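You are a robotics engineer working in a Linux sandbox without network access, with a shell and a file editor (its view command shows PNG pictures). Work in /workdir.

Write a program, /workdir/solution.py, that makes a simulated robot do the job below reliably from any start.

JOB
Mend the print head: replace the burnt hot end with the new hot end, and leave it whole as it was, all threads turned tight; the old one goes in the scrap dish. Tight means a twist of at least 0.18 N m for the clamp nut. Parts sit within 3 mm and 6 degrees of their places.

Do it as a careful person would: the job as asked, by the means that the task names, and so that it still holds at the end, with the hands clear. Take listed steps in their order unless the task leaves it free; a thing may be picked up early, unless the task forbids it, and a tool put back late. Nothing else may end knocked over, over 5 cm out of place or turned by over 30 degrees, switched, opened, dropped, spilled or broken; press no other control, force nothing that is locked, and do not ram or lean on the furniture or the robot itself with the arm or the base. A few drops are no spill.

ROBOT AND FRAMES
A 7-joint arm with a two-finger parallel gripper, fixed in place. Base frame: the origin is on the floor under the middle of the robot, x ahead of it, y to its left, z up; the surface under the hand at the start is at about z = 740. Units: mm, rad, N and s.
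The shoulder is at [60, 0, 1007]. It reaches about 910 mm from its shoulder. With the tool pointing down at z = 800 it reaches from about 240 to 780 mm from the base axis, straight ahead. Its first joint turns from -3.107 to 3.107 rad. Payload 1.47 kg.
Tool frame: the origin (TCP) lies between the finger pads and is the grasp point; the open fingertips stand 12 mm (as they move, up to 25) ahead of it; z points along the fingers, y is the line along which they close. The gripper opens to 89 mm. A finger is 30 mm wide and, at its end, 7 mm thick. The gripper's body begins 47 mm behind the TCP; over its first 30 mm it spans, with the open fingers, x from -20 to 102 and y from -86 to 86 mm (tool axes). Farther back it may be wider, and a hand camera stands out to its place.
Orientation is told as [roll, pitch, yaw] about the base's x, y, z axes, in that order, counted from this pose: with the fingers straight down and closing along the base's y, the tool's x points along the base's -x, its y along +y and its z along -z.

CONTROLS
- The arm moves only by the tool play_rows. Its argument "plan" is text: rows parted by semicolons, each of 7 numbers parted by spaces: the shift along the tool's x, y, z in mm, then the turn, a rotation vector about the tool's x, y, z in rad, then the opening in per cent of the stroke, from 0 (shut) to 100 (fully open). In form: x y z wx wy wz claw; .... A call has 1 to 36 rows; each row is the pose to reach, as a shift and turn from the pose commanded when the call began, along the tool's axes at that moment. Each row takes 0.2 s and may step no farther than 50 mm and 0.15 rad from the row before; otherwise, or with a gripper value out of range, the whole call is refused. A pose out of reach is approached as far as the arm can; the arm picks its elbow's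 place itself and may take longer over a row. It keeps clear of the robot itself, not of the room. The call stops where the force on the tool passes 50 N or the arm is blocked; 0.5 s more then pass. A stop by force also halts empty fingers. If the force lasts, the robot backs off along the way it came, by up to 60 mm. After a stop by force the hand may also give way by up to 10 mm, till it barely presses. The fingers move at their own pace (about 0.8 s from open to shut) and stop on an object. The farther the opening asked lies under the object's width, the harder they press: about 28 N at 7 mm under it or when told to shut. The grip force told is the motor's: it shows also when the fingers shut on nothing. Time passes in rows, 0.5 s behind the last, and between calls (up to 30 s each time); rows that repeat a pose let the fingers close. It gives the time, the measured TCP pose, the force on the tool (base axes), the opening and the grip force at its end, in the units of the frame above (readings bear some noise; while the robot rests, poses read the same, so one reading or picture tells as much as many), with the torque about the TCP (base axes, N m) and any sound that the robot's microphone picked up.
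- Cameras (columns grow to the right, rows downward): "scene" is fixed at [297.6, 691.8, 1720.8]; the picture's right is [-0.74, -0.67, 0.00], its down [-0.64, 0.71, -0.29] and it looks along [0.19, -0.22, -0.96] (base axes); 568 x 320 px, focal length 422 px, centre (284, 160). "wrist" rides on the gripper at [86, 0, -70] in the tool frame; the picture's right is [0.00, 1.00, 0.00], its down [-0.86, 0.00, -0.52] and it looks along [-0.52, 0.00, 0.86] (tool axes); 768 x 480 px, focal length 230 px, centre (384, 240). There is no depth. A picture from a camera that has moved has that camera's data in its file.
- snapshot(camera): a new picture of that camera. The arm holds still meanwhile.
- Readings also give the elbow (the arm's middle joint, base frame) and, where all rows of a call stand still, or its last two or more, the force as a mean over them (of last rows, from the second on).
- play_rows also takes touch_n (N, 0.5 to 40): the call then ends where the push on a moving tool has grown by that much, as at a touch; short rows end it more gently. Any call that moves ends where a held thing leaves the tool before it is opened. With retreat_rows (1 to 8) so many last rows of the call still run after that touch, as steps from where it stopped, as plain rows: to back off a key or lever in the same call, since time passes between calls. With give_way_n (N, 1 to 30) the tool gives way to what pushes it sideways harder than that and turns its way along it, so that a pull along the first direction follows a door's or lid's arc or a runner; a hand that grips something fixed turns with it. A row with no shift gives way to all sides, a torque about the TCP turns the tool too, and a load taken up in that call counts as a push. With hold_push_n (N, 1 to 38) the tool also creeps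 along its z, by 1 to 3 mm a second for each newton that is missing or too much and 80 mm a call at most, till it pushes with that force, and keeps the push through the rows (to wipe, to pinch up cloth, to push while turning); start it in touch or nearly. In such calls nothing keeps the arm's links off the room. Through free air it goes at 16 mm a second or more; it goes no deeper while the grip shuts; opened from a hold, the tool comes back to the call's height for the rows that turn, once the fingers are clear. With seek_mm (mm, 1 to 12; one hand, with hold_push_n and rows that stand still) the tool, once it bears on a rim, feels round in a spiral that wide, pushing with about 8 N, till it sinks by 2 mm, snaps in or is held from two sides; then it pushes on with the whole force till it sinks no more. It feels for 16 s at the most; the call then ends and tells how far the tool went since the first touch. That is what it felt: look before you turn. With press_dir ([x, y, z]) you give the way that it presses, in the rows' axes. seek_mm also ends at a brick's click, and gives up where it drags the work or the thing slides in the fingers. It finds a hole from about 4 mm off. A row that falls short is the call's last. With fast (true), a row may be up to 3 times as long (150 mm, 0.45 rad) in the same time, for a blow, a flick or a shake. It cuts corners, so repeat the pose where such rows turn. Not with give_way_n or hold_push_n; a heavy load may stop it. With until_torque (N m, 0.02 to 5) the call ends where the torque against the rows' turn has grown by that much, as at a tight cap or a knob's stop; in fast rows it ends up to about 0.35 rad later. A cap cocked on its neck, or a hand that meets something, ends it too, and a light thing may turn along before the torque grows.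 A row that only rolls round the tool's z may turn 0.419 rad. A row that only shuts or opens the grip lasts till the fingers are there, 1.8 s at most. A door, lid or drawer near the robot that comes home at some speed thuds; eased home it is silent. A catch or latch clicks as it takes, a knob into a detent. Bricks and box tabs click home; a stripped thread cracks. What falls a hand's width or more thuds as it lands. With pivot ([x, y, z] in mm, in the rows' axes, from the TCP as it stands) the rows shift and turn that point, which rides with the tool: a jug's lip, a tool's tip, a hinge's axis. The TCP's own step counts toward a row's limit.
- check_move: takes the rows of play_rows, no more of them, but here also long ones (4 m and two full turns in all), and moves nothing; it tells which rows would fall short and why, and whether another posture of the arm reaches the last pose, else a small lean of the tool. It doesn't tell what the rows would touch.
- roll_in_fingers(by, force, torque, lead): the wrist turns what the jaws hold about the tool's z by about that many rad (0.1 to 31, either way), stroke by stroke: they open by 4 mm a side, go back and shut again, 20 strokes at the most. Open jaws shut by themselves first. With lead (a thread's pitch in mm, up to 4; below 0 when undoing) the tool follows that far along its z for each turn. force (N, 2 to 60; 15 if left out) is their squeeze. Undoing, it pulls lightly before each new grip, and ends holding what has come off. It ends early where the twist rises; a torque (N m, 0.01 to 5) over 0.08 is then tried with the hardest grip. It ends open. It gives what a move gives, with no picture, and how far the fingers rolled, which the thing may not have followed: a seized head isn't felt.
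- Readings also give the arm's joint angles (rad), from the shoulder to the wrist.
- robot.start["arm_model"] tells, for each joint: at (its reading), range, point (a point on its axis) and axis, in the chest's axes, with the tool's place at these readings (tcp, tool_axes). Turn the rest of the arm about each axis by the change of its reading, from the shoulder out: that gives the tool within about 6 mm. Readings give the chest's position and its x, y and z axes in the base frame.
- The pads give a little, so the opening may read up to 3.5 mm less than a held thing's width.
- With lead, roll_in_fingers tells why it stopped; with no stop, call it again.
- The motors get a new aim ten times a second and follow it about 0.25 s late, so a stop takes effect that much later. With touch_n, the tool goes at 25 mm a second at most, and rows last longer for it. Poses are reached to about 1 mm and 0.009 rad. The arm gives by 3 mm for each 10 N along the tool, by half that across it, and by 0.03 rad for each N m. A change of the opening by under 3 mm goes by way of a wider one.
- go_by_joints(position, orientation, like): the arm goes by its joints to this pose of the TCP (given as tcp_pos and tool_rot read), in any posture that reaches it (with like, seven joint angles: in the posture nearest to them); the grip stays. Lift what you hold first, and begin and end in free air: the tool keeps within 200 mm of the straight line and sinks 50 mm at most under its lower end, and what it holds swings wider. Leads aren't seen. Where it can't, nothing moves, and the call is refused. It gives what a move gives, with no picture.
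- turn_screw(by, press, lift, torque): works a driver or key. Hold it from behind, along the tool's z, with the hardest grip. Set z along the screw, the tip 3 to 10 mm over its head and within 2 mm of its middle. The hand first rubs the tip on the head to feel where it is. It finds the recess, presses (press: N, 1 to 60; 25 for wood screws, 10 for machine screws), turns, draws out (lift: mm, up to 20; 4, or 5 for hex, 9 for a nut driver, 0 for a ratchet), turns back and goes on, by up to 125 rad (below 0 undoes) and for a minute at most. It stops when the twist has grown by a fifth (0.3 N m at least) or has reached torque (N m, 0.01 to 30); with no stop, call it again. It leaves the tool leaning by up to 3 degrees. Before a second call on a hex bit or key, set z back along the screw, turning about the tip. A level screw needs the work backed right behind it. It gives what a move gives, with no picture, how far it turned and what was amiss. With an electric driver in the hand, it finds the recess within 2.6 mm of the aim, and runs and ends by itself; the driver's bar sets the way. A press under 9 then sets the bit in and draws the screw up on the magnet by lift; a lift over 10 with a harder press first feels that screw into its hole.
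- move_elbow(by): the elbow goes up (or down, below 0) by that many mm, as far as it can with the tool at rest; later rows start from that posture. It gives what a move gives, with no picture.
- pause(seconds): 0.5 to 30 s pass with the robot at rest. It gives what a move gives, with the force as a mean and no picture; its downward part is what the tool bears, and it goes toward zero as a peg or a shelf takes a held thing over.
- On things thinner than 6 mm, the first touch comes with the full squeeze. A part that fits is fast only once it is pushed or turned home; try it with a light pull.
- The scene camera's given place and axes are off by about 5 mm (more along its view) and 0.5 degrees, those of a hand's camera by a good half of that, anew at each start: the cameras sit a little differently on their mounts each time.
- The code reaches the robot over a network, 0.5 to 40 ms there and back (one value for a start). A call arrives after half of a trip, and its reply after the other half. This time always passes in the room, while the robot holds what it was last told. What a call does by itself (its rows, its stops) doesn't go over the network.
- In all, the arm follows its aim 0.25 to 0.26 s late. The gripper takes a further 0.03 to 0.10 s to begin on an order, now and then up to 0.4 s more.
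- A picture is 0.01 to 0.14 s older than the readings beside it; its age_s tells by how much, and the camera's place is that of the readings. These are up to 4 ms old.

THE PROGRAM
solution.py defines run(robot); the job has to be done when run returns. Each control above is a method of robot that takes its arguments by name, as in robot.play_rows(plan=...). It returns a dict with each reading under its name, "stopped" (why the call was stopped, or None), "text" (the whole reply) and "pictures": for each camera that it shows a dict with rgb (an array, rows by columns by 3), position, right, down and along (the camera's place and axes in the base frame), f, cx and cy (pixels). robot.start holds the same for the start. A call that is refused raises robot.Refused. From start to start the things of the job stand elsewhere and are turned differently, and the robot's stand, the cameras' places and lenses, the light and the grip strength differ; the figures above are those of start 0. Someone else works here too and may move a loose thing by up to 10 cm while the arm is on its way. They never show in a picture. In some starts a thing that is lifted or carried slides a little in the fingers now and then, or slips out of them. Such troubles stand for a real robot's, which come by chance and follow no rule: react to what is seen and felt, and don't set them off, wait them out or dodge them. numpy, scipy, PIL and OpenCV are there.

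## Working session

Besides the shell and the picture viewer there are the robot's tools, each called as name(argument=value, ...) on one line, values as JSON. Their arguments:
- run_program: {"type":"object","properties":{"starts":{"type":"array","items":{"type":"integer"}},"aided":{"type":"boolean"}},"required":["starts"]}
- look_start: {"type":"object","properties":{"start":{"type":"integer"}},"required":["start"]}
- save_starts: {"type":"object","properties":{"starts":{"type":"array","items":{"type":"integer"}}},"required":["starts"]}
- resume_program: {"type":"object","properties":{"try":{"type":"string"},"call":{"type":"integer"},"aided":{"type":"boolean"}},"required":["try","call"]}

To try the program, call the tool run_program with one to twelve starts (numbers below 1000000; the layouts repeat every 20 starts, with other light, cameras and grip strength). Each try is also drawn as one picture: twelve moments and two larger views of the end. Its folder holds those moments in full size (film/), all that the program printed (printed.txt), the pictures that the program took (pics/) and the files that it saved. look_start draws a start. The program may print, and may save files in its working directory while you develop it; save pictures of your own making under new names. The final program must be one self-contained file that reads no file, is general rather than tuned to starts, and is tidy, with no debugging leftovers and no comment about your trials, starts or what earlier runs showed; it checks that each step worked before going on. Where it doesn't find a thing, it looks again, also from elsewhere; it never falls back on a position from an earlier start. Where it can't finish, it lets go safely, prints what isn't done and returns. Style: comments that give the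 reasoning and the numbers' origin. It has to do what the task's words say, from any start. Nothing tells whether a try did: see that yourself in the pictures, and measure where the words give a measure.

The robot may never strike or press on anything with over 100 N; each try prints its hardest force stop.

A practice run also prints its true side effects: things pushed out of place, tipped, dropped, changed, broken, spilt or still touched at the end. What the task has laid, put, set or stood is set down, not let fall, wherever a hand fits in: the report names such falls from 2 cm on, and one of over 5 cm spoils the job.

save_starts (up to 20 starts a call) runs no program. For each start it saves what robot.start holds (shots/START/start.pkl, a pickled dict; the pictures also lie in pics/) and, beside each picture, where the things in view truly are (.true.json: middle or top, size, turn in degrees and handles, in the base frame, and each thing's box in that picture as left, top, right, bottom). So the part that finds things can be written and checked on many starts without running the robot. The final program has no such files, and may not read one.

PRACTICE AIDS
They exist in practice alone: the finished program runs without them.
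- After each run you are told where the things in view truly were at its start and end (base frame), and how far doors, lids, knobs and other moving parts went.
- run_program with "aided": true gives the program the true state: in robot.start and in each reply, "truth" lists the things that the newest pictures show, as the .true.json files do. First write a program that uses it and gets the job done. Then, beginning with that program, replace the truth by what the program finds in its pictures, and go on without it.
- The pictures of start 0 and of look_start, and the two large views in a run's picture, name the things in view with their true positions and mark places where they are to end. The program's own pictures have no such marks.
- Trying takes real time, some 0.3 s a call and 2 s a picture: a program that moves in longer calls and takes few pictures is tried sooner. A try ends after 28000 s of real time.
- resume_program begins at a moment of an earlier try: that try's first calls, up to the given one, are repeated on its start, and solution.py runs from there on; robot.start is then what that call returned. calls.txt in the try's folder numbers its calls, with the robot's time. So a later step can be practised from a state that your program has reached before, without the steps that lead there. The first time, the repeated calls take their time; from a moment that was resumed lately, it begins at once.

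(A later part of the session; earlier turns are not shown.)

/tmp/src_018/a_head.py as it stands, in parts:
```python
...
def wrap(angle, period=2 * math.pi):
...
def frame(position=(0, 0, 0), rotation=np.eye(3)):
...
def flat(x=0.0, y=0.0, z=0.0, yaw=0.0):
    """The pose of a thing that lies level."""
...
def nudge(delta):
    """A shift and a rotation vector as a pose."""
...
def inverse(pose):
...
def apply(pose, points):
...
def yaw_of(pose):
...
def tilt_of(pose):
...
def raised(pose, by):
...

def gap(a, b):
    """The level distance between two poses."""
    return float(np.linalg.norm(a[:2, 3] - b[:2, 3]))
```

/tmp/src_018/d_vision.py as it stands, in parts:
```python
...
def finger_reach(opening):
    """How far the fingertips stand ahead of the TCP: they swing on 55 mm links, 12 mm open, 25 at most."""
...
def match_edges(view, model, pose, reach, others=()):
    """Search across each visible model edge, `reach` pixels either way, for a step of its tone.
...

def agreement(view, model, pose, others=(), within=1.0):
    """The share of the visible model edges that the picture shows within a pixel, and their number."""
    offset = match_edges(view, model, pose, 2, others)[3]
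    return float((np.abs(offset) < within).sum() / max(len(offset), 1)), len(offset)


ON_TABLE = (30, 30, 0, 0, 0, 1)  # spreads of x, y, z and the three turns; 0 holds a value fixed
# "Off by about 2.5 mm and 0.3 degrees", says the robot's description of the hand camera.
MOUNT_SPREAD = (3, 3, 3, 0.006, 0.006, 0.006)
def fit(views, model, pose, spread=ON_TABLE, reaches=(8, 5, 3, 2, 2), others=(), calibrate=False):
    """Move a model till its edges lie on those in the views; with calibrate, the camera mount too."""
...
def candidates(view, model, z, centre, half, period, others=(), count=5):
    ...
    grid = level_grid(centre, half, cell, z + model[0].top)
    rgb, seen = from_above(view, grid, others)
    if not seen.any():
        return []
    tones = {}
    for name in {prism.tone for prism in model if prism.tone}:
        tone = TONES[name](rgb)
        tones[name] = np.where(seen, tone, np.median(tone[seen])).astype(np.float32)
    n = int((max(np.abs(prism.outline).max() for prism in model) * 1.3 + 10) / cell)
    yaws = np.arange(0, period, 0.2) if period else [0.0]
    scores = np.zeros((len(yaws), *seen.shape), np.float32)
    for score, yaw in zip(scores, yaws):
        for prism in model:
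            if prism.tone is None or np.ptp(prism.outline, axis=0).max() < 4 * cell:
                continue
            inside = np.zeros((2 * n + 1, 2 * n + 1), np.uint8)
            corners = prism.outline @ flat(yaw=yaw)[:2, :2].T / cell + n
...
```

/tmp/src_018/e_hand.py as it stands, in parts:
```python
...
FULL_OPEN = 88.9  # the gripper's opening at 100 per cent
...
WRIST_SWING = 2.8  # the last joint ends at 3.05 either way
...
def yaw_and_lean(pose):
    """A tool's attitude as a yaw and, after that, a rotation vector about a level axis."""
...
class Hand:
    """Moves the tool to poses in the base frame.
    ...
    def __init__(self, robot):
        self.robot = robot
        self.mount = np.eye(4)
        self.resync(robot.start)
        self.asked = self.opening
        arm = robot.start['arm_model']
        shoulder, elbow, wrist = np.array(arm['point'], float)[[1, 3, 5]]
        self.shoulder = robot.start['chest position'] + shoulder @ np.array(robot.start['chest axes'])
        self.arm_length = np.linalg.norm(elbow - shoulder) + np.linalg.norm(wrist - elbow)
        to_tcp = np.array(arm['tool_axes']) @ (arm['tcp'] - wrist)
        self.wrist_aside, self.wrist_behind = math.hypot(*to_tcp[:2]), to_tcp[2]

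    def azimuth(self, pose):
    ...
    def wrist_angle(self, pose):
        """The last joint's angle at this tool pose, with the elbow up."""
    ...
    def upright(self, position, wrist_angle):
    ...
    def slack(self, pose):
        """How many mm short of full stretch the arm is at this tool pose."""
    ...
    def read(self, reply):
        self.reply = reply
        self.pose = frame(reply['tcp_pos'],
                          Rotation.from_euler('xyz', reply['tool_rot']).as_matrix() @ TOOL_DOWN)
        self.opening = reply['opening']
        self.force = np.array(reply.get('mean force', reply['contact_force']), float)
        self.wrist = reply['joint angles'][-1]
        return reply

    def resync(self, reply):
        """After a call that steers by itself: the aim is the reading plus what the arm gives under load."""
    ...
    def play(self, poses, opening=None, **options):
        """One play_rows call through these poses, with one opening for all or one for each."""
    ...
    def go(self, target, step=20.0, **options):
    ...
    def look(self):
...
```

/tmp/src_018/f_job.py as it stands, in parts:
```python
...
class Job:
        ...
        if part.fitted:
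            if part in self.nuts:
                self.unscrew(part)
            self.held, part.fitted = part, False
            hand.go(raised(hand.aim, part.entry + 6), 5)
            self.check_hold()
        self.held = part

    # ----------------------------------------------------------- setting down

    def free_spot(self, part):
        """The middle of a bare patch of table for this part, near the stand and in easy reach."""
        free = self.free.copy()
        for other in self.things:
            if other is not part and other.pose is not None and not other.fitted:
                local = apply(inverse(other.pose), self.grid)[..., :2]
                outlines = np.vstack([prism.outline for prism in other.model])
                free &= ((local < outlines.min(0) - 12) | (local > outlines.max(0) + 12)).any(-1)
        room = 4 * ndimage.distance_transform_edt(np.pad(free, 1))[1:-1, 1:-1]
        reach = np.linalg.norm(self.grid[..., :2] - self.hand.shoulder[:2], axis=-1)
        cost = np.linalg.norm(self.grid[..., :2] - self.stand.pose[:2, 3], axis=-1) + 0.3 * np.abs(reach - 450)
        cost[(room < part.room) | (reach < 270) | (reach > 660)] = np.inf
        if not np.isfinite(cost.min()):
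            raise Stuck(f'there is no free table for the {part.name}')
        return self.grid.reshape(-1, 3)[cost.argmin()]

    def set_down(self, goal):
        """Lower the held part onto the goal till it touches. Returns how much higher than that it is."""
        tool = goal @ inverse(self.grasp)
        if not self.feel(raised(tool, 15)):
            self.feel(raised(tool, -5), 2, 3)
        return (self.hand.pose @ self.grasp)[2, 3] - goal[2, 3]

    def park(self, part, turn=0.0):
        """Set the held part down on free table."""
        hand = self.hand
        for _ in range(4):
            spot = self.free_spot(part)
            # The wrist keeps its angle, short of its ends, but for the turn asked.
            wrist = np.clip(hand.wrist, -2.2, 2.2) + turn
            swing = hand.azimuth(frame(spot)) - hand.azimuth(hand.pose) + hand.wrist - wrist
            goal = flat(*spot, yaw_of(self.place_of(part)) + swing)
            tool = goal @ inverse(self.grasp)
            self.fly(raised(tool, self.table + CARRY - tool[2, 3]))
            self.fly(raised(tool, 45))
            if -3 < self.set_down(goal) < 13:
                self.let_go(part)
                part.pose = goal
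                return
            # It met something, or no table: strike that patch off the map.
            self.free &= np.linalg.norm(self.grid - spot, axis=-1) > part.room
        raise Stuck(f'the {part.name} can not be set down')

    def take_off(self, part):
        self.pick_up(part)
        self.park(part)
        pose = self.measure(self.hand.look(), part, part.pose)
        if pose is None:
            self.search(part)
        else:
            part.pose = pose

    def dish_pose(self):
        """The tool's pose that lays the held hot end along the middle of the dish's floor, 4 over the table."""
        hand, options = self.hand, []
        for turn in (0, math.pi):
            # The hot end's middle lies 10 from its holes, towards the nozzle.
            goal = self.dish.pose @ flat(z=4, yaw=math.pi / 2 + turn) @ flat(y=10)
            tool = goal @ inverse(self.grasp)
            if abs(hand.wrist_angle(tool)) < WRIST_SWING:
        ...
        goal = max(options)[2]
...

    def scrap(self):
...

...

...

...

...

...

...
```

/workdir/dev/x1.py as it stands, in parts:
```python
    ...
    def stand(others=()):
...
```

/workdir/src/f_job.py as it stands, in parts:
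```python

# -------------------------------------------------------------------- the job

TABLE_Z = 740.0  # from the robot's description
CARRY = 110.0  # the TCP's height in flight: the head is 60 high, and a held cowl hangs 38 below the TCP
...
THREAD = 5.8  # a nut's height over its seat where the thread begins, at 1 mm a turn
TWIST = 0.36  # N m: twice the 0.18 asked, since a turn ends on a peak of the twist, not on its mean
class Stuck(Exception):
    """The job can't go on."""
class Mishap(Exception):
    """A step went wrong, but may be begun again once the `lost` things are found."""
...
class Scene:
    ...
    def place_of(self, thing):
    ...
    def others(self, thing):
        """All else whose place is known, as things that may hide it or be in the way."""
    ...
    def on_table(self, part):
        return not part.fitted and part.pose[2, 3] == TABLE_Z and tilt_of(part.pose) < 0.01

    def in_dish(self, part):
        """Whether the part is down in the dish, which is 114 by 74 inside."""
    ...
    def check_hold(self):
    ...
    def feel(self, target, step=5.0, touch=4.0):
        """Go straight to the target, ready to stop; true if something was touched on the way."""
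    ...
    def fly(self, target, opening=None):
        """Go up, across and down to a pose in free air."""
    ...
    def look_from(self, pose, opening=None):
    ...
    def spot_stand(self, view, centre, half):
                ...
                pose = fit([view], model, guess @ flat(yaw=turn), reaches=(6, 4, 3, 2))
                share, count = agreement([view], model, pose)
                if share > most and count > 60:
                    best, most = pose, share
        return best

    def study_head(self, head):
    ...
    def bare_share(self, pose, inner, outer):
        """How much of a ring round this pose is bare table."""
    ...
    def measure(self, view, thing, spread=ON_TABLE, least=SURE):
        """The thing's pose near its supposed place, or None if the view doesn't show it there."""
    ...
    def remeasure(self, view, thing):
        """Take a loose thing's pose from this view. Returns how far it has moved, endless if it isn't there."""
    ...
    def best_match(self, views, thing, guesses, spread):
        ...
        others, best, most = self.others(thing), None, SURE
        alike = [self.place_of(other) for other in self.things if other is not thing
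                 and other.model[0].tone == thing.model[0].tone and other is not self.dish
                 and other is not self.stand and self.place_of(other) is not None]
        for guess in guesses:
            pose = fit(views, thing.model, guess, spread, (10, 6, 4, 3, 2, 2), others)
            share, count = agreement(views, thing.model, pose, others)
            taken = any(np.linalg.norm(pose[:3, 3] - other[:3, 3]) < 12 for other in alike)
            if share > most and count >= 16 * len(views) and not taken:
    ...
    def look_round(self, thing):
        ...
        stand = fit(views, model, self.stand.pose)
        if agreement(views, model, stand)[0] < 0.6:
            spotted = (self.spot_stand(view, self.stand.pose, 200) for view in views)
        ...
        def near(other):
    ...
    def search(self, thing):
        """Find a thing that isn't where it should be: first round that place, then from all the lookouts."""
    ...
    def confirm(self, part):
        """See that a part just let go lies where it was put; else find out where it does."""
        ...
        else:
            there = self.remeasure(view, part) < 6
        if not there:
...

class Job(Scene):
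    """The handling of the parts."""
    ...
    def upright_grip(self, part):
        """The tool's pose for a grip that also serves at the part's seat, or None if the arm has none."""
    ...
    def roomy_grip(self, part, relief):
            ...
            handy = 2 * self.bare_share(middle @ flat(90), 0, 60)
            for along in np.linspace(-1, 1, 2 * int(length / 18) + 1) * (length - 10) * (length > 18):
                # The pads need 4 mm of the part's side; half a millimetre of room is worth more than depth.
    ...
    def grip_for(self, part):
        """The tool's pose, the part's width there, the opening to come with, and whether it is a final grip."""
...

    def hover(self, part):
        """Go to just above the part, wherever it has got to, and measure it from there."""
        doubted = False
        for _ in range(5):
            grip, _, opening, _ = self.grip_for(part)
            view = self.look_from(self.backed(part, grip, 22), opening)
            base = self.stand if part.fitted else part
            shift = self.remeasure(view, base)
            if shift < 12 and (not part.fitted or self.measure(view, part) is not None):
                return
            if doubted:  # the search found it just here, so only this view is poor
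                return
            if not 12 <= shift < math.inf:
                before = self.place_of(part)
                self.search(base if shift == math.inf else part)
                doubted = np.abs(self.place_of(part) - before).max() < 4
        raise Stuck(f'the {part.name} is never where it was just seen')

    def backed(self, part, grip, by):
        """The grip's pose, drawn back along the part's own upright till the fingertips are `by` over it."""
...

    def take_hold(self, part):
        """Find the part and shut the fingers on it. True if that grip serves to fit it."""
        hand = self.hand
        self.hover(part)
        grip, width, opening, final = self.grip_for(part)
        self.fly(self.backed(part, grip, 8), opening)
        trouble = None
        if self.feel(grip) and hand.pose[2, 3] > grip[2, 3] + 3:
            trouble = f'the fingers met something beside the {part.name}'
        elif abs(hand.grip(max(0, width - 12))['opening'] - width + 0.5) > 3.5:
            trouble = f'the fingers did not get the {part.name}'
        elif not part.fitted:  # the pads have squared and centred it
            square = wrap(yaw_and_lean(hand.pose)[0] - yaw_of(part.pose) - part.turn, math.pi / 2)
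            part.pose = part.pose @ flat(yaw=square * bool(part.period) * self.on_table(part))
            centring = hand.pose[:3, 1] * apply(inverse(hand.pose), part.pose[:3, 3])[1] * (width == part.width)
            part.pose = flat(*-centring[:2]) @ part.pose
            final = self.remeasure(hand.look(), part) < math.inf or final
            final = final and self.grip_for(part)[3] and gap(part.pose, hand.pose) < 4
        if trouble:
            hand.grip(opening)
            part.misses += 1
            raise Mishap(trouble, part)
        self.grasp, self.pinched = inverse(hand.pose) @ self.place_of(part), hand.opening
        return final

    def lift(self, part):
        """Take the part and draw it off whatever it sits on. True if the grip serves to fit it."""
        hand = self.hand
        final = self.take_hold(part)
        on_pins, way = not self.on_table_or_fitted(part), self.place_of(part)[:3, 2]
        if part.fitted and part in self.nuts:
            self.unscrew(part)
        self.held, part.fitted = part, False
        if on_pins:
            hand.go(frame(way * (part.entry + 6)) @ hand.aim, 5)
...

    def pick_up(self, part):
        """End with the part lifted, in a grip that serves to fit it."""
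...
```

```bash
cd /workdir && python3 - <<'E'
import os
def load(p): 
    global s,path; path=p; s=open(p).read()
def save(): open(path,'w').write(s)
def rep(a,b):
    global s
    assert s.count(a)==1,(s.count(a),a)
    s=s.replace(a,b)
def cut(a,b): return s[s.index(a):s.index(b) if b else None]

load('src/a_head.py')
rep('''def gap(a, b):''','''def laid(pose, z):
    """The pose, laid level at that height."""
    return flat(*pose[:2, 3], z, yaw_of(pose))


def gap(a, b):''')
save()

load('src/d_vision.py')
rep(cut('def agreement(','# "Off by about'),'''def agreement(views, model, pose, others=(), within=1.0):
    """The share of the visible model edges that the pictures show within a pixel, and their number."""
    offset = np.concatenate([match_edges(view, model, pose, 2, others)[3] for view in views])
    return float((np.abs(offset) < within).sum() / max(len(offset), 1)), len(offset)


# Spreads of x, y, z and the three turns in a fit; 0 holds a value fixed.
ON_TABLE = (30, 30, 0, 0, 0, 1)
ANY_WAY = (30, 30, 30, 0.3, 0.3, 1)
''')
rep('''    n = int((max(np.abs(prism.outline).max() for prism in model) * 1.3 + 10) / cell)''',
    '''    n = int((max(np.abs(prism.outline).max() for prism in model if prism.tone) * 1.3 + 10) / cell)''')
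s+='''

class Relief:
    """How high the things round a place stand, on a 1 mm raster."""

    def __init__(self, things, centre, floor):
        self.origin = centre[:2, 3] - 150
        heights = np.full((301, 301), floor, np.float32)
        for model, pose in things:
            for prism in model:
                if prism.solid:
                    corners = apply(pose, prism.corners)
                    hull = cv2.convexHull(np.round(corners[:, :2] - self.origin).astype(np.int32))
                    heights = np.maximum(heights, cv2.fillConvexPoly(heights * 0, hull, corners[:, 2].max()))
        self.heights = ndimage.maximum_filter(heights, 3)

    def room(self, tool, width, opening):
        """The fingers' least height over the relief while they close from the opening to the width."""
        x, y = np.meshgrid(np.arange(-16, 17, 2), np.arange(width / 2 + 1.5, opening / 2 + 32, 2))
        # A finger is 7 thick at its tip, 15 from 20 mm back, and its link 33 from 42 back.
        z = finger_reach(width) - 20 * (y > opening / 2 + 8) - 22 * (y > opening / 2 + 15)
        points = apply(tool, np.stack([[x, x], [y, -y], [z, z]], -1).reshape(-1, 3))
        column, row = np.round(points[:, :2] - self.origin).astype(int).clip(0, 300).T
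        return float((points[:, 2] - self.heights[row, column]).min())
'''
save()

load('src/e_hand.py')
rep("        self.mount = np.eye(4)\n","        self.mount = np.eye(4)\n        self.heard = ''\n")
rep("        self.wrist = reply['joint angles'][-1]\n","        self.wrist = reply['joint angles'][-1]\n        self.heard += str(reply.get('heard', ''))\n")
save()

load('src/f_job.py')
job=cut('class Job(Scene):',None); s=s[:s.index('class Job(Scene):')]
rep('-------------------------------------------------------------------- the job','------------------------------------------------------------------ the scene')
rep("part.pose[2, 3] == TABLE_Z and tilt_of(part.pose) < 0.01","abs(part.pose[2, 3] - TABLE_Z) < 1 and tilt_of(part.pose) < 0.02")
rep('''                share, count = agreement([view], model, pose)
                if share > most and count > 60:
''','''                share, count = agreement([view], model, pose)
                # Nobody turns it round: once known, it keeps its front.
                facing = self.stand.pose is None or pose[:2, 0] @ self.stand.pose[:2, 0] > 0
                if share > most and count > 60 and facing:
''')
rep("if agreement(views, model, stand)[0] < 0.6:","if agreement(views, model, stand)[0] < 0.8:")
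rep('''        alike = [self.place_of(other) for other in self.things if other is not thing
                 and other.model[0].tone == thing.model[0].tone and other is not self.dish
                 and other is not self.stand and self.place_of(other) is not None]
''','''        twins = [pose for model, pose in others if np.array_equal(model[0].outline, thing.model[0].outline)]
''')
rep("np.linalg.norm(pose[:3, 3] - other[:3, 3]) < 12 for other in alike","np.linalg.norm(pose[:3, 3] - twin[:3, 3]) < 12 for twin in twins")
rep("there = self.remeasure(view, part) < 6","there = self.remeasure(view, part) < 12")
save(); os.rename('src/f_job.py','src/f_scene.py')

s=job; path='src/g_job.py'
s='# -------------------------------------------------------------------- the job\n\n'+s
rep("for along in np.linspace(-1, 1, 2 * int(length / 18) + 1) * (length - 10) * (length > 18):",
    "for along in np.linspace(10 - length, length - 10, 2 * math.ceil(length / 20) + 1):")
rep(cut('    def hover(','    def backed('),'''    def hover(self, part):
        """Go to just above the part, wherever it has got to, and measure it from there."""
        confirmed = False
        for _ in range(5):
            grip, _, opening, _ = self.grip_for(part)
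            view = self.look_from(self.backed(part, grip, 22), opening)
            shift = self.remeasure(view, self.stand if part.fitted else part)
            if shift < math.inf and (not part.fitted or self.measure(view, part) is not None):
                if shift < 12:
                    return
            elif confirmed:  # a search has just found it here, so only this view is poor
                return
            else:
                before = self.place_of(part)
                self.search(part)
                confirmed = gap(before, self.place_of(part)) < 4
        raise Stuck(f'the {part.name} is never where it was just seen')

''')
rep(cut('    def take_hold(','    def pick_up('),'''    def take_hold(self, part):
        """Find the part and shut the fingers on it. True if that grip serves to fit it."""
        hand = self.hand
        self.hover(part)
        grip, width, opening, final = self.grip_for(part)
        self.fly(self.backed(part, grip, 8), opening)
        blocked = self.feel(grip) and hand.pose[2, 3] > grip[2, 3] + 3
        # 12 under its width gives the full squeeze, and the pads then read about 0.5 under it.
        if blocked or abs(hand.grip(width - 12)['opening'] - width + 0.5) > 3.5:
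            hand.grip(opening)
            part.misses += 1
            raise Mishap(f'the fingers did not get round the {part.name}', part)
        if self.on_table(part):  # the pads have squared it and drawn it to their middle
            askew = wrap(yaw_and_lean(hand.pose)[0] - yaw_of(part.pose), math.pi / 2) * bool(part.period)
            aside = apply(inverse(hand.pose), part.pose[:3, 3])[1] * (width == part.width)
            part.pose = flat(*-aside * hand.pose[:2, 1]) @ part.pose @ flat(yaw=askew)
            self.remeasure(hand.look(), part)
        self.grasp, self.pinched = inverse(hand.pose) @ self.place_of(part), hand.opening
        return final and gap(self.place_of(part), hand.pose) < 4

    def lift(self, part):
        """Take the part and draw it off whatever it sits on. True if the grip serves to fit it."""
        hand = self.hand
        final = self.take_hold(part)
        free, way = self.on_table(part), self.place_of(part)[:3, 2]
        if part.fitted and part in self.nuts:
            self.unscrew(part)
        self.held, part.fitted = part, False
        if not free:
            hand.go(frame(way * (part.entry + 6)) @ hand.aim, 5)
            self.check_hold()
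        return final

''')
s+='''
    # ----------------------------------------------------------- setting down

    def free_spot(self, part):
        """The middle of a bare patch of table for this part, near the stand and in easy reach."""
        free = self.free.copy()
        for other in self.things:
            if other is not part and other.pose is not None and not other.fitted:
                local = apply(inverse(other.pose), self.grid)[..., :2]
                outlines = np.vstack([prism.outline for prism in other.model])
                free &= ((local < outlines.min(0) - 12) | (local > outlines.max(0) + 12)).any(-1)
        room = 4 * ndimage.distance_transform_edt(np.pad(free, 1))[1:-1, 1:-1]
        reach = np.linalg.norm(self.grid[..., :2] - self.hand.shoulder[:2], axis=-1)
        cost = np.linalg.norm(self.grid[..., :2] - self.stand.pose[:2, 3], axis=-1) + 0.3 * np.abs(reach - 450)
        cost[(room < part.room) | (reach < 270) | (reach > 660)] = np.inf
        if not np.isfinite(cost.min()):
            raise Stuck(f'there is no free table for the {part.name}')
        return self.grid.reshape(-1, 3)[cost.argmin()]

    def carry_over(self, goal):
        tool = goal @ inverse(self.grasp)
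        self.fly(raised(tool, TABLE_Z + CARRY - tool[2, 3]))

    def set_down(self, goal):
        """Lower the held part onto the goal. True if it touches there; it may have sunk 12 in the fingers."""
        self.carry_over(goal)
        tool = goal @ inverse(self.grasp)
        touched = self.feel(raised(tool, 15)) or self.feel(raised(tool, -9), 2, 3)
        return touched and self.place_of(self.held)[2, 3] - goal[2, 3] < 13

    def let_go(self, part):
        """Open round the part and rise till the fingertips are clear of it."""
        hand = self.hand
        hand.grip(min(FULL_OPEN, self.pinched + 14))
        self.held, part.misses = None, 0
        hand.go(raised(hand.aim, part.height - part.tip + 20), 10)

    def park(self, part, turn=0.0):
        """Set the held part down on free table."""
        hand = self.hand
        for _ in range(4):
            spot = self.free_spot(part)
            # The wrist keeps its angle, short of its ends, but for the turn asked.
            wrist = np.clip(hand.wrist, -2.2, 2.2) + turn
            swing = hand.azimuth(frame(spot)) - hand.azimuth(hand.pose) + hand.wrist - wrist
            part.pose = flat(*spot, yaw_of(self.place_of(part)) + swing)
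            if self.set_down(part.pose):
                self.let_go(part)
                return self.confirm(part)
            # It met something, or no table: strike that patch off the map.
            self.free &= np.linalg.norm(self.grid - spot, axis=-1) > part.room
        raise Stuck(f'the {part.name} can not be set down')

    def take_off(self, part):
        if not self.on_table(part):
            self.lift(part)
            self.park(part)
        if not self.on_table(part):
            raise Mishap(f'the {part.name} does not lie flat')

    def dish_pose(self):
        """The held hot end's pose along the middle of the dish's floor, 4 over the table."""
        hand, options = self.hand, []
        for turn in (0, math.pi):
            # The hot end's middle lies 10 from its holes, towards the nozzle.
            goal = self.dish.pose @ flat(z=4, yaw=math.pi / 2 + turn) @ flat(y=10)
            tool = goal @ inverse(self.grasp)
            if abs(hand.wrist_angle(tool)) < WRIST_SWING:
                # The camera stands out by 100: better over bare table than towards a leaflet.
                options.append((self.bare_share(tool @ flat(110), 0, 80), turn, goal))
        goal = max(options)[2]
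        # A far dish is reached by leaning outwards about the hot end's far edge.
        pivot = flat(*goal[:3, 3], hand.azimuth(goal)) @ flat(-15)
        for lean in np.arange(0, 0.4, 0.02):
            leaning = pivot @ nudge([0, 0, 0, 0, -lean, 0]) @ inverse(pivot) @ goal
            if hand.slack(raised(leaning @ inverse(self.grasp), 40)) > 6:
                return leaning
        raise Stuck('the scrap dish is out of reach')

    def scrap(self):
        """Move the burnt hot end from the head into the dish."""
        part, dish = self.burnt, self.dish
        if self.in_dish(part):
            return
        self.pick_up(part)
        self.carry_over(self.dish_pose())
        if self.remeasure(self.hand.look(), dish) == math.inf:
            self.search(dish)
        if not self.set_down(self.dish_pose()):
            raise Mishap('the burnt hot end does not go down into the dish', dish)
        part.pose = laid(self.place_of(part), TABLE_Z + 4)
        self.let_go(part)
        self.check_scrap()

    def check_scrap(self):
        """See, from above the dish, that the burnt hot end lies in it."""
        if self.remeasure(self.hand.look(), self.dish) == math.inf:
            self.search(self.dish)
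        self.confirm(self.burnt)
        if not self.in_dish(self.burnt):
            raise Mishap('the burnt hot end is not in the dish')

    # ---------------------------------------------------------------- fitting

    def seat_pose(self, part):
        """The tool's pose that puts the held part into its seat."""
        seat = self.stand.pose @ part.seat
        if part.period:
            return seat @ inverse(self.grasp)
        tool = self.hand.upright(seat[:3, 3], -math.pi / 2)
        return flat(*seat[:3, 3], yaw_of(tool @ self.grasp)) @ inverse(self.grasp)

    def height_over_seat(self, part):
        return self.place_of(part)[2, 3] - (self.stand.pose @ part.seat)[2, 3]

    def check_view(self, part):
        """Measure the stand afresh and allow for a part that has sunk between the pads. True if that is seen."""
        view = self.hand.look()
        if self.remeasure(view, self.stand) > 12:
            raise Mishap('the stand is not where it was', self.stand)
        expected, seen = self.place_of(part), self.measure(view, part, (0.1, 0.5, 10, 0, 0, 0.01))
        if seen is not None and abs(seen[2, 3] - expected[2, 3]) > 1.5:
            self.grasp = inverse(self.hand.pose) @ raised(expected, seen[2, 3] - expected[2, 3])
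        return seen is not None

    def insert(self, part, depth):
        """Bring the held part down over its pins, to `depth` over its seat.

        The arm lands within about 0.6 mm and the pins catch within about 1 mm:
        so a miss is simply tried again, then a little aside, and by feeling round.
        """
        hand = self.hand
        self.fly(raised(self.seat_pose(part), part.entry + 6))
        for attempt in range(12):
            if not self.check_view(part) and attempt > 2:  # not just glare, then
                raise Mishap(f'the {part.name} has shifted in the fingers')
            aside = flat(yaw=2.4 * attempt)[:2, 0] * (attempt > 2)  # 1 mm, each time another way
            tool = flat(*aside) @ self.seat_pose(part)
            self.feel(raised(tool, part.entry + 3))
            self.feel(raised(tool, depth - 5), 1.5, 6)
            height = self.height_over_seat(part)
            if height > depth + 1.5 and part not in self.nuts:  # a nut could be slid off its stud
                if height < part.entry - 1.5:  # on the pins, but binding
                    hand.play([hand.aim] * 8, hold_push_n=12, give_way_n=2)
                elif attempt % 4 == 3:
                    hand.play([hand.aim] * 3, hold_push_n=10, seek_mm=3)
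                self.check_hold()
                height = self.height_over_seat(part)
            if -3 < height - depth < 1.5:
                return
            hand.go(raised(hand.aim, part.entry + 6 - height), 4)
            self.check_hold()
        raise Mishap(f'the {part.name} does not go onto its pins', self.stand)

    def press_home(self, part):
        """Press with 10 N, for which the arm gives 3 mm; the cowl harder, till it has snapped."""
        hand = self.hand
        for depth in (3, 5, 7):
            hand.play([raised(hand.aim, -depth)] * 3 + [hand.aim])
            if part is not self.cowl or 'snap' in hand.heard:
                return
        raise Mishap('the cowl does not snap on')

    def put_on(self, part):
        self.pick_up(part)
        self.hand.heard = ''
        if part in self.nuts:
            self.insert(part, THREAD)
            self.held, part.fitted = None, True
            self.screw_on(part)
        else:
            self.insert(part, 0)
            self.press_home(part)
            part.fitted = True
        self.let_go(part)
        self.confirm(part)
        if not part.fitted:
            raise Mishap(f'the {part.name} does not sit in its place')

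    # ---------------------------------------------------------------- threads

    def stroke(self, nut, level, way, press, regrip=True):
        """Turn the nut as far as the wrist goes (way 1: on, -1: off), bearing down `press` mm from the level.

        With regrip the fingers first open and go back. Returns the angle turned.
        """
        hand, poses, openings = self.hand, [], []
        start, loose = raised(hand.aim, level - hand.aim[2, 3]), nut.width + 8
        first, last = (-way * WRIST_SWING - hand.wrist) * regrip, way * WRIST_SWING - hand.wrist

        def add(angles, down, opening):
            poses.extend(start @ flat(z=down, yaw=angle) for angle in angles)
            openings.extend([opening] * len(angles))

        def between(a, b):  # a row that only rolls may turn 0.419
            return np.linspace(a, b, math.ceil(abs(b - a) / 0.41) + 1)[1:]

        if regrip:
            poses.append(hand.aim)
            openings.append(loose)
            add([0, *between(0, first), first], 0, loose)
            add([first], 0, 0)
        add([first, *between(first, last)], press, 0)
        if hand.play(poses, openings)['stopped'] or abs(hand.opening - nut.width) > 4:
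            hand.grip(loose)
            raise Mishap(f'the fingers lost the {nut.name} while turning it', nut)
        return abs(last - first)

    def unscrew(self, nut):
        """Turn the nut in the fingers off its thread."""
        hand = self.hand
        level = hand.aim[2, 3]
        # Bearing down keeps the loose stand from turning along as the nut breaks free.
        turned = self.stroke(nut, level, -1, 2.5, regrip=False)
        while turned < 2 * math.pi * (nut.entry + 1):
            turned += self.stroke(nut, level, -1, 0)
            if turned > 2 * math.pi * (THREAD + 1.2):
                before = hand.aim.copy()
                if not self.feel(raised(before, 4), 1, 4) and hand.force[2] > -3:  # it follows a light pull
                    foot = level + 4 - nut.tip - finger_reach(nut.width)
                    self.grasp = inverse(hand.pose) @ flat(*hand.pose[:2, 3], foot)
                    return
                hand.go(before)
        raise Stuck(f'the {nut.name} does not come off')

    def screw_on(self, nut):
        """Run the nut down in long strokes, bearing on it lightly, and then tighten it."""
        hand = self.hand
        hand.grip(nut.width + 8)
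        hand.go(self.upright_grip(nut), 5)
        level, turned, twists = hand.aim[2, 3], 0, []
        while turned + 2 * WRIST_SWING < 2 * math.pi * (THREAD - 0.3):
            turned += self.stroke(nut, level, 1, 1.4)
        hand.grip(nut.width + 8)
        for _ in range(8):
            hand.go(hand.upright([*self.place_of(nut)[:2, 3], level], -0.5))
            reply = hand.resync(self.robot.roll_in_fingers(by=31, force=15, lead=1, torque=TWIST))
            hand.asked, why = hand.opening, reply['stopped'] or ''
            if 'hold nothing' in why:
                hand.grip(nut.width + 8)
                raise Mishap(f'the {nut.name} is not on its stud', nut)
            slip = re.search(r'about ([\\d.]+) N m', why)  # a weak grip slips first, and tells at what twist
            twists.append(TWIST if 'torque asked for' in why else float(slip[1]) if slip else 0)
            if sum(twist > 0.7 * TWIST for twist in twists) == 2:  # twice, so that no jolt passes for it
                return
        raise Stuck(f'the {nut.name} does not come tight')

    # ------------------------------------------------------------------ steps

    def attempt(self, step, *arguments):
        """Do a step; after a mishap, free the hand, find what is lost and begin the step again."""
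        lost = []
        for _ in range(12):
            try:
                if self.held:
                    self.park(self.held)
                while lost:
                    self.search(lost[0])
                    lost.pop(0)
                return step(*arguments)
            except Mishap as mishap:
                print(f'Trying again: {mishap}.')
                lost += mishap.lost
        raise Stuck('the same step keeps going wrong')

    def steps(self):
        yield 'find the print head', self.survey
        for part in (self.cowl, self.fan, *self.nuts, self.bar):
            yield f'take off the {part.name}', self.take_off, part
        yield 'put the burnt hot end into the scrap dish', self.scrap
        for part in (self.new, self.bar, *self.nuts, self.fan, self.cowl):
            yield f'fit the {part.name}', self.put_on, part

    def withdraw(self):
        """Leave with empty, open fingers well above the work."""
        hand = self.hand
        try:
            if self.held:
                self.park(self.held)
        except (Stuck, Mishap) as trouble:
            print(f'While setting down: {trouble}.')
        if self.held:  # at least lower it onto whatever is below
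            hand.go(raised(hand.aim, TABLE_Z - 5 - self.place_of(self.held)[2, 3]), 4, touch_n=3)
        hand.grip(min(FULL_OPEN, hand.opening + 8))
        hand.fly(hand.aim, TABLE_Z + 200, FULL_OPEN)


def run(robot):
    job = Job(robot)
    steps = list(job.steps())
    try:
        while steps:
            job.attempt(*steps[0][1:])
            steps.pop(0)
        print('The new hot end is in, the head is whole and tight, and the burnt one is in the scrap dish.')
    except (Stuck, robot.Refused) as trouble:
        print(f'Stopped: {trouble}. Not done: {"; ".join(step[0] for step in steps)}.')
    job.withdraw()
'''
save()
E
cat > dev/hooks.py <<'E'


# ---- development logging
import builtins, time as _time, traceback as _tb, pickle, random
_LOG=open('log.txt','w')
_T0=_time.time()
_J=[None]
def log(*a): builtins.print(f'[{_J[0].hand.reply["t"]:.0f}|{_time.time()-_T0:.0f}]' if _J[0] else '',*a,file=_LOG,flush=True)
def print(*a): log('PRINT',*a); builtins.print(*a)
np.set_printoptions(precision=2,suppress=True,linewidth=200)
def desc(p): return 'None' if p is None else f'{p[:3,3]} y{math.degrees(yaw_of(p)):.1f} t{math.degrees(math.acos(np.clip(p[2,2],-1,1))):.1f}'
def extra(rep): return ' | '.join(l[:150] for l in rep['text'].split('\n') if not l.startswith(('t:','tcp_pos','tool_rot','contact_force','chest','elbow','joint','grasp','opening','mean','ft_'))).replace('the force on the tool changed by as much as was asked; the commanded pose now lies on the row\'s line, as far along as the tool got','touch')[:260]
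_N=[0]; _TR=[[]]; _VIEWS=[]
class _Rob:
    def __init__(s,r): s.r=r; s.start=r.start; s.Refused=r.Refused
    def __getattr__(s,n):
        f=getattr(s.r,n)
        def g(**k):
            rep=f(**k); _N[0]+=1
            if n=='snapshot': _TR[0]=rep.get('truth',[])
            elif n!='check_move':
                e=extra(rep)
                if e or VERBOSE or 'hold_push_n' in k: log(f'   #{_N[0]} {n}',{a:b for a,b in k.items() if a not in('plan','like','position','orientation')},rep['tcp_pos'],'F',rep.get('mean force',rep['contact_force']),'o',rep['opening'],'q7',rep['joint angles'][6],e)
            return rep
        return g
VERBOSE=False
_init=Job.__init__
def _i(s,r): _init(s,_Rob(r)); _J[0]=s; random.seed(int(1000*sum(r.start['tcp_pos']))+int(r.start['pictures']['wrist']['rgb'].sum()))
Job.__init__=_i
_look=Hand.look
def _l(s):
    v=_look(s); v.n=_N[0]; j=_J[0]; v.truth=_TR[0]
    cv2.imwrite(f'v{v.n:03d}.png',v.rgb[...,::-1].astype(np.uint8))
    _VIEWS.append(dict(n=v.n,told=v.told,f=v.f,centre=v.centre,tool=s.pose,opening=s.opening,mount=s.mount,truth=_TR[0],held=j.held and j.held.name,grasp=j.grasp,fitted=[t.name for t in j.things if t.fitted],ctx=list(_CTX),places={t.name:(j.place_of(t) if j.stand.pose is not None else None) for t in j.things})); pickle.dump(_VIEWS,open('views.pkl','wb'))
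    return v
Hand.look=_l
_NAMES={'stand':'print head stand','cowl':'fan cowl','fan':'cooling fan','first nut':'clamp nut','second nut':'clamp nut'}
def truth_of(thing,near):
    c=[t for v in _VIEWS[-3:] for t in v['truth'] if t['name']==_NAMES.get(thing.name,thing.name) and 'centre' in t][::-1]
    c=[t for t in _TR[0] if t['name']==_NAMES.get(thing.name,thing.name) and 'centre' in t] or c
    if not c: return ''
    t=min(c,key=lambda t:np.linalg.norm(np.array(t['centre'][:2])-near[:2,3])); p=np.array(t['centre'],float)
    if 'hot' in thing.name: y=math.radians(t['yaw']); p[:2]+=10*np.array([-math.sin(y),math.cos(y)])
    p-=near[:3,2]*{'stand':25.5,'cowl':21,'fan':5,'clamp bar':8,'scrap dish':14}.get(thing.name,7)
    return f'TRUE {p} y{t["yaw"]} t{t["tilt"]}'
_measure=Job.measure
def _m(s,view,thing,spread=ON_TABLE,**k):
    guess=s.place_of(thing); r=_measure(s,view,thing,spread,**k); o=s.others(thing)
    p=r if r is not None else fit([view],thing.model,guess,spread,others=o); a=agreement([view],thing.model,p,o)
    log(f'  pic{view.n} {thing.name}',desc(p),f'd{(inverse(guess)@p)[:3,3]} ag {a[0]:.2f}/{a[1]}','' if r is not None else 'REJECTED',truth_of(thing,p)); return r
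Job.measure=_m
_CTX=[]
def _trace(name,after=None):
    f=getattr(Job,name)
    def g(s,*a,**k):
        names=[x.name for x in a if isinstance(x,Thing)]
        if not after or name=='look_round': log(f'#{_N[0]}',name,*names)
        _CTX.append((name,*names))
        try: r=f(s,*a,**k)
        finally: _CTX.pop()
        if after: log('  ->',name,*names,after(s,r,*a))
        return r
    setattr(Job,name,g)
for _n in('take_off','put_on','scrap','park','unscrew','screw_on','insert'): _trace(_n)
_trace('spot_stand',lambda s,r,*a:desc(r))
_trace('study_head',lambda s,r,*a:f'{r} {desc(s.stand.pose)} mount {s.hand.mount[:3,3]} {1000*Rotation.from_matrix(s.hand.mount[:3,:3]).as_rotvec()}')
_trace('best_match',lambda s,r,v,t,*a:f'{desc(r)} {agreement(v,t.model,r,s.others(t)) if r is not None else ""} {truth_of(t,r if r is not None else s.place_of(t) if s.place_of(t) is not None else flat())}')
_trace('look_round',lambda s,r,t:f'{r} fitted {t.fitted} {desc(s.place_of(t))} stand {desc(s.stand.pose)}')
_trace('set_down',lambda s,r,g:f'{r} {s.place_of(s.held)[2,3]-g[2,3]:.1f}')
_trace('take_hold',lambda s,r,t:f'{r} tool {desc(s.hand.pose)} grasp {s.grasp[:3,3]} o {s.pinched}')
_hos=Job.height_over_seat
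def _h(s,part):
    e=inverse(s.stand.pose@part.seat)@s.place_of(part); log('   over seat',desc(e),'F',s.hand.force); return _hos(s,part)
Job.height_over_seat=_h
_run=run
def run(robot):
    try: _run(robot)
    except Exception: log(_tb.format_exc()); builtins.print(_tb.format_exc()[-600:])
    j=_J[0]
    if j.free is not None: cv2.imwrite('free.png',(j.free[::-1]*255).astype(np.uint8))
    log('end')
E
cat > dev/y4.py <<'E'
# forced slips: the fingers open for a moment, somewhere in the first seconds of a carry
_play=Hand.play
_S=dict(left=None,budget=0)
SLIP_SHARE=1.0
_lift=Job.lift
def _lf(s,part):
    _S['left']=None
    if _S['budget']>0 and random.random()<SLIP_SHARE: _S['left']=random.randint(*SLIP_ROWS.get(part.name if part.fitted else 'loose',(3,14)))
    return _lift(s,part)
SLIP_ROWS={'cowl':(8,15),'clamp bar':(4,12),'loose':(6,20)}
Job.lift=_lf
_att=Job.attempt
def _a(s,*a):
    _S['budget']=1; return _att(s,*a)
Job.attempt=_a
def _p(s,poses,opening=None,**o):
    j=_J[0]
    if j and j.held and _S['left'] is not None and 'hold_push_n' not in o:
        if _S['left']<len(poses):
            i=_S['left']; _S['left']=None; _S['budget']-=1; asked=s.asked
            ps=list(poses[:i+2]); ps+=[ps[-1]]*(i+5-len(ps))
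            ws=[asked]*i+[min(88,j.pinched+10)]*4+[asked]
            log('FORCED SLIP',j.held.name,'at',(inverse(j.stand.pose)@poses[i]@j.grasp)[:3,3],'row',i,'of',len(poses))
            return _play(s,ps,ws)
        _S['left']-=len(poses)
    return _play(s,poses,opening,**o)
Hand.play=_p
_print=print
def print(*a): (log if a[0].startswith('Trying') else _print)(*a)
E
dev/build.sh dev/y4.py; awk 'length>115' src/*.py
```

```text
            guesses = candidates(view, thing.model, TABLE_Z, centre[:2, 3], 440, thing.period, self.others(thing), 8)
        views = [self.look_from(hand.upright([*centre[:2, 3], TABLE_Z + 150], wrist_angle) @ flat(aside), FULL_OPEN)
```

```bash
cd /workdir && wc -l src/*.py dev/*.py && cat src/a_head.py src/b_models.py src/c_parts.py
```

```text
    73 src/a_head.py
    93 src/b_models.py
    37 src/c_parts.py
   248 src/d_vision.py
   163 src/e_hand.py
   333 src/f_scene.py
   451 src/g_job.py
    18 dev/e1.py
    25 dev/e2.py
    11 dev/e3.py
    22 dev/e4.py
    17 dev/e5.py
    38 dev/e6.py
    12 dev/e7.py
     8 dev/geo.py
    81 dev/hooks.py
    55 dev/lib.py
     1 dev/m1.py
    17 dev/mont.py
    48 dev/t1.py
    16 dev/t10.py
    14 dev/t11.py
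    20 dev/t2.py
    20 dev/t3.py
     9 dev/t4.py
    26 dev/t5.py
    20 dev/t6.py
    14 dev/t7.py
    10 dev/t8.py
     7 dev/t9.py
    61 dev/util.py
    30 dev/x0.py
    44 dev/x1.py
    11 dev/x2.py
    10 dev/y1.py
    12 dev/y2.py
    27 dev/y3.py
    29 dev/y4.py
  2131 total
"""Swap the hot end of a print head.

The leaflet's order of assembly is hot end, clamp bar, two nuts, fan, cowl. The
program takes these off in reverse, lays them on free table, puts the burnt hot
end into the scrap dish and builds the head up again round the new one.

Every part is measured in the hand camera by fitting the edges of a small solid
model. Lengths are mm, angles rad, poses 4 x 4 matrices in the base frame.
"""
import math
import re

import cv2
import numpy as np
from scipy import ndimage
from scipy.spatial.transform import Rotation

# ------------------------------------------------------------------ geometry

UP = np.array([0.0, 0.0, 1.0])
TOOL_DOWN = np.diag([-1.0, 1.0, -1.0])  # the tool's axes at roll = pitch = yaw = 0


def wrap(angle, period=2 * math.pi):
    return (angle + period / 2) % period - period / 2


def frame(position=(0, 0, 0), rotation=np.eye(3)):
    pose = np.eye(4)
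    pose[:3, :3], pose[:3, 3] = rotation, position
    return pose


def flat(x=0.0, y=0.0, z=0.0, yaw=0.0):
    """The pose of a thing that lies level."""
    c, s = math.cos(yaw), math.sin(yaw)
    return frame((x, y, z), [[c, -s, 0], [s, c, 0], [0, 0, 1]])


def nudge(delta):
    """A shift and a rotation vector as a pose."""
    return frame(delta[:3], Rotation.from_rotvec(delta[3:]).as_matrix())


def inverse(pose):
    return frame(-pose[:3, :3].T @ pose[:3, 3], pose[:3, :3].T)


def apply(pose, points):
    return np.asarray(points, float) @ pose[:3, :3].T + pose[:3, 3]


def yaw_of(pose):
    return math.atan2(pose[1, 0], pose[0, 0])


def tilt_of(pose):
    return math.acos(min(1.0, abs(pose[2, 2])))


def raised(pose, by):
    return flat(z=by) @ pose


def laid(pose, z):
    """The pose, laid level at that height."""
    return flat(*pose[:2, 3], z, yaw_of(pose))


def gap(a, b):
    """The level distance between two poses."""
    return float(np.linalg.norm(a[:2, 3] - b[:2, 3]))


# -------------------------------------------------------------------- models

def share(weights):
    """A colour measure that is a share of the brightness, so that shade leaves it alone."""
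    return lambda rgb: rgb @ np.array(weights, np.float32) / (rgb.sum(-1) + 30)


def lightness(rgb):
    return 0.25 * np.log(rgb.sum(-1) + 60)


# Each tone is higher on its paint than on the beige table and the grey metal.
TONES = {
    'teal': share([-1, 0.5, 0.5]),
    'purple': share([0, -1, 1]),
    'red': share([1, -1, 0]),
    'blue': share([-1, 0, 1]),
    'yellow': share([0.5, 0.5, -1]),
    'light': lightness,
    'dark': lambda rgb: -lightness(rgb),
    'steel': lambda rgb: (1.5 * share([-1, 0, 1])(rgb) + 0.5 * lightness(rgb)
                          - 3 * np.maximum(share([0, -1, 1])(rgb) - 0.02, 0)),
}


class Prism:
    """A convex outline (anticlockwise) drawn up from z0 to z1, with points along its edges.

    A solid prism hides what is behind it and shows its silhouette. A mark (a
    hole's mouth, a label, a polished top face) shows only its rim at z1.
    """

    def __init__(self, outline, z0, z1, tone, mark=False, solid=None, step=2.0):
        self.outline, self.top, self.tone, self.mark = np.array(outline, float), z1, tone, mark
        self.solid = not mark if solid is None else solid
        a = np.c_[np.array(outline, float), np.zeros(len(outline))]
        side = np.roll(a, -1, 0) - a
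        length = np.linalg.norm(side, axis=1)
        along = side / length[:, None]
        out = np.cross(along, UP)
        self.normals = np.vstack([out, UP, -UP])
        self.offsets = np.r_[(out * a).sum(1), z1, -z0]
        self.corners = np.vstack([a + z0 * UP, a + z1 * UP])

        def spread(span):
            # Long edges keep 1 mm from their ends, where corners are rounded.
            n = max(1, round(span / step))
            inset = 1.0 if span > 6 else 0.0
            return inset + (np.arange(n) + 0.5) / n * (span - 2 * inset)

        rows = []  # point, direction, and the normals of the two faces that meet there
        for i in range(len(a)):
            for s in spread(length[i]):
                rows.append((a[i] + s * along[i] + z1 * UP, along[i], UP, out[i]))
                if not mark:
                    rows.append((a[i] + s * along[i] + z0 * UP, along[i], -UP, out[i]))
            if not mark:
                rows += [(a[i] + (z0 + s) * UP, UP, out[i - 1], out[i]) for s in spread(z1 - z0)]
        self.points, self.along, self.face_a, self.face_b = np.array(rows).transpose(1, 0, 2)

    def edges(self, eye):
        """Points, directions and outward directions of the edges seen from eye."""
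        to_eye = eye - self.points
        front_a, front_b = (to_eye * self.face_a).sum(1) > 0, (to_eye * self.face_b).sum(1) > 0
        if self.mark:
            return self.points[front_a], self.along[front_a], self.face_b[front_a]
        rim = front_a != front_b
        return self.points[rim], self.along[rim], (self.face_a + self.face_b)[rim]

    def hides(self, points, eye, skin=0.4):
        """Which points have this prism, less a skin, between them and the eye."""
        depth = points @ self.normals.T - self.offsets + skin
        rate = (eye - points) @ self.normals.T
        cross = -depth / np.where(np.abs(rate) < 1e-9, 1e-9, rate)
        enter = np.where(rate < 0, cross, 0).max(1)
        leave = np.where(rate >= 0, cross, 1).min(1)
        return np.maximum(enter, 0) < np.minimum(leave, 1)


def oblong(x0, x1, y0, y1):
    return [(x0, y0), (x1, y0), (x1, y1), (x0, y1)]


def centred(length, width):
    return oblong(-length / 2, length / 2, -width / 2, width / 2)


def circle(radius, x=0.0, y=0.0, n=20):
    r = radius / math.cos(math.pi / n)  # the sides' middles lie on the circle
    return [(x + r * math.cos(2 * math.pi * k / n), y + r * math.sin(2 * math.pi * k / n))
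            for k in range(n)]

# The things of the job, measured in close pictures. Each frame has its origin
# in the middle of the thing's foot; the first prism is the one that is gripped.
# Sizes are those of the visible edges, which rounded corners put a little inside.
STUD_X = 44.0
STAND = [
    Prism(oblong(-71.5, 71.5, -35.5, 45.5), 12, 17.5, 'dark', step=3),  # the carriage plate
    Prism([(0, -57), (10.8, -40.2), (-10.8, -40.2)], 12, 12, 'yellow', mark=True),  # warning sign
    Prism(centred(168.5, 118.4), 0, 12, 'steel', mark=True, solid=True, step=5),  # base
    *[Prism(circle(7.9, x), 18, 31.5, 'light', mark=True, solid=True) for x in (-STUD_X, STUD_X)],  # posts
    *[Prism(circle(3, x, n=6), 32, 51, None) for x in (-STUD_X, STUD_X)],  # studs
    *[Prism(circle(2, x, n=4), 18, 27, None) for x in (-8, 8)]]  # the hot end's pins
COWL = [Prism(centred(126.5, 55.2), 0, 41.9, 'teal', step=3)]
BAR = [Prism(centred(115.6, 45.6), 0, 8, 'purple'),
       *[Prism(circle(1.6, x, y, n=4), 8, 16, None) for x in (-16, 16) for y in (-16, 16)]]  # the fan's pins
FAN = [Prism(centred(39.8, 39.8), 0, 10, 'dark'), Prism(circle(8.1), 10, 10, 'light', mark=True)]
NUT = [Prism(circle(12.9, n=36), 0, 14, 'steel', mark=True, solid=True),
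       Prism(circle(3.3, n=14), 14, 14, 'dark', mark=True)]


def hot_end(block_tone):
    """Heat sink, its two holes, heater block, and the tube that runs through it all."""
    return [Prism(centred(29.2, 33.6), 0, 14, 'red'),
            *[Prism(circle(2.3, x, n=10), 14, 14, 'dark', mark=True) for x in (-8, 8)],
            Prism(oblong(-10.4, 10.4, -42.3, -27.5), 2, 12.5, block_tone),
            Prism(oblong(-3, 3, -49.5, 29.5), 4, 10, None)]


NEW_HOT_END, BURNT_HOT_END = hot_end('blue'), hot_end('dark')
DISH = [Prism(centred(122, 82), 0, 28, 'red', solid=False, step=4),  # outline, floor, walls
        Prism(centred(118, 78), 0, 4, None),
        *[Prism(oblong(x - 1.5, x + 1.5, -39, 39), 0, 28, None) for x in (-58.5, 58.5)],
        *[Prism(oblong(-59, 59, y - 1.5, y + 1.5), 0, 28, None) for y in (-38.5, 38.5)]]
# How the stand looks from afar with the cowl on it, and with the clamp bar on top.
HEAD = [Prism(centred(126.5, 55.2), 18, 59.9, 'teal', step=3), *STAND[:3]]
OPEN_HEAD = [Prism(centred(115.6, 45.6), 32, 40, 'purple', step=3), *STAND[:3]]
```

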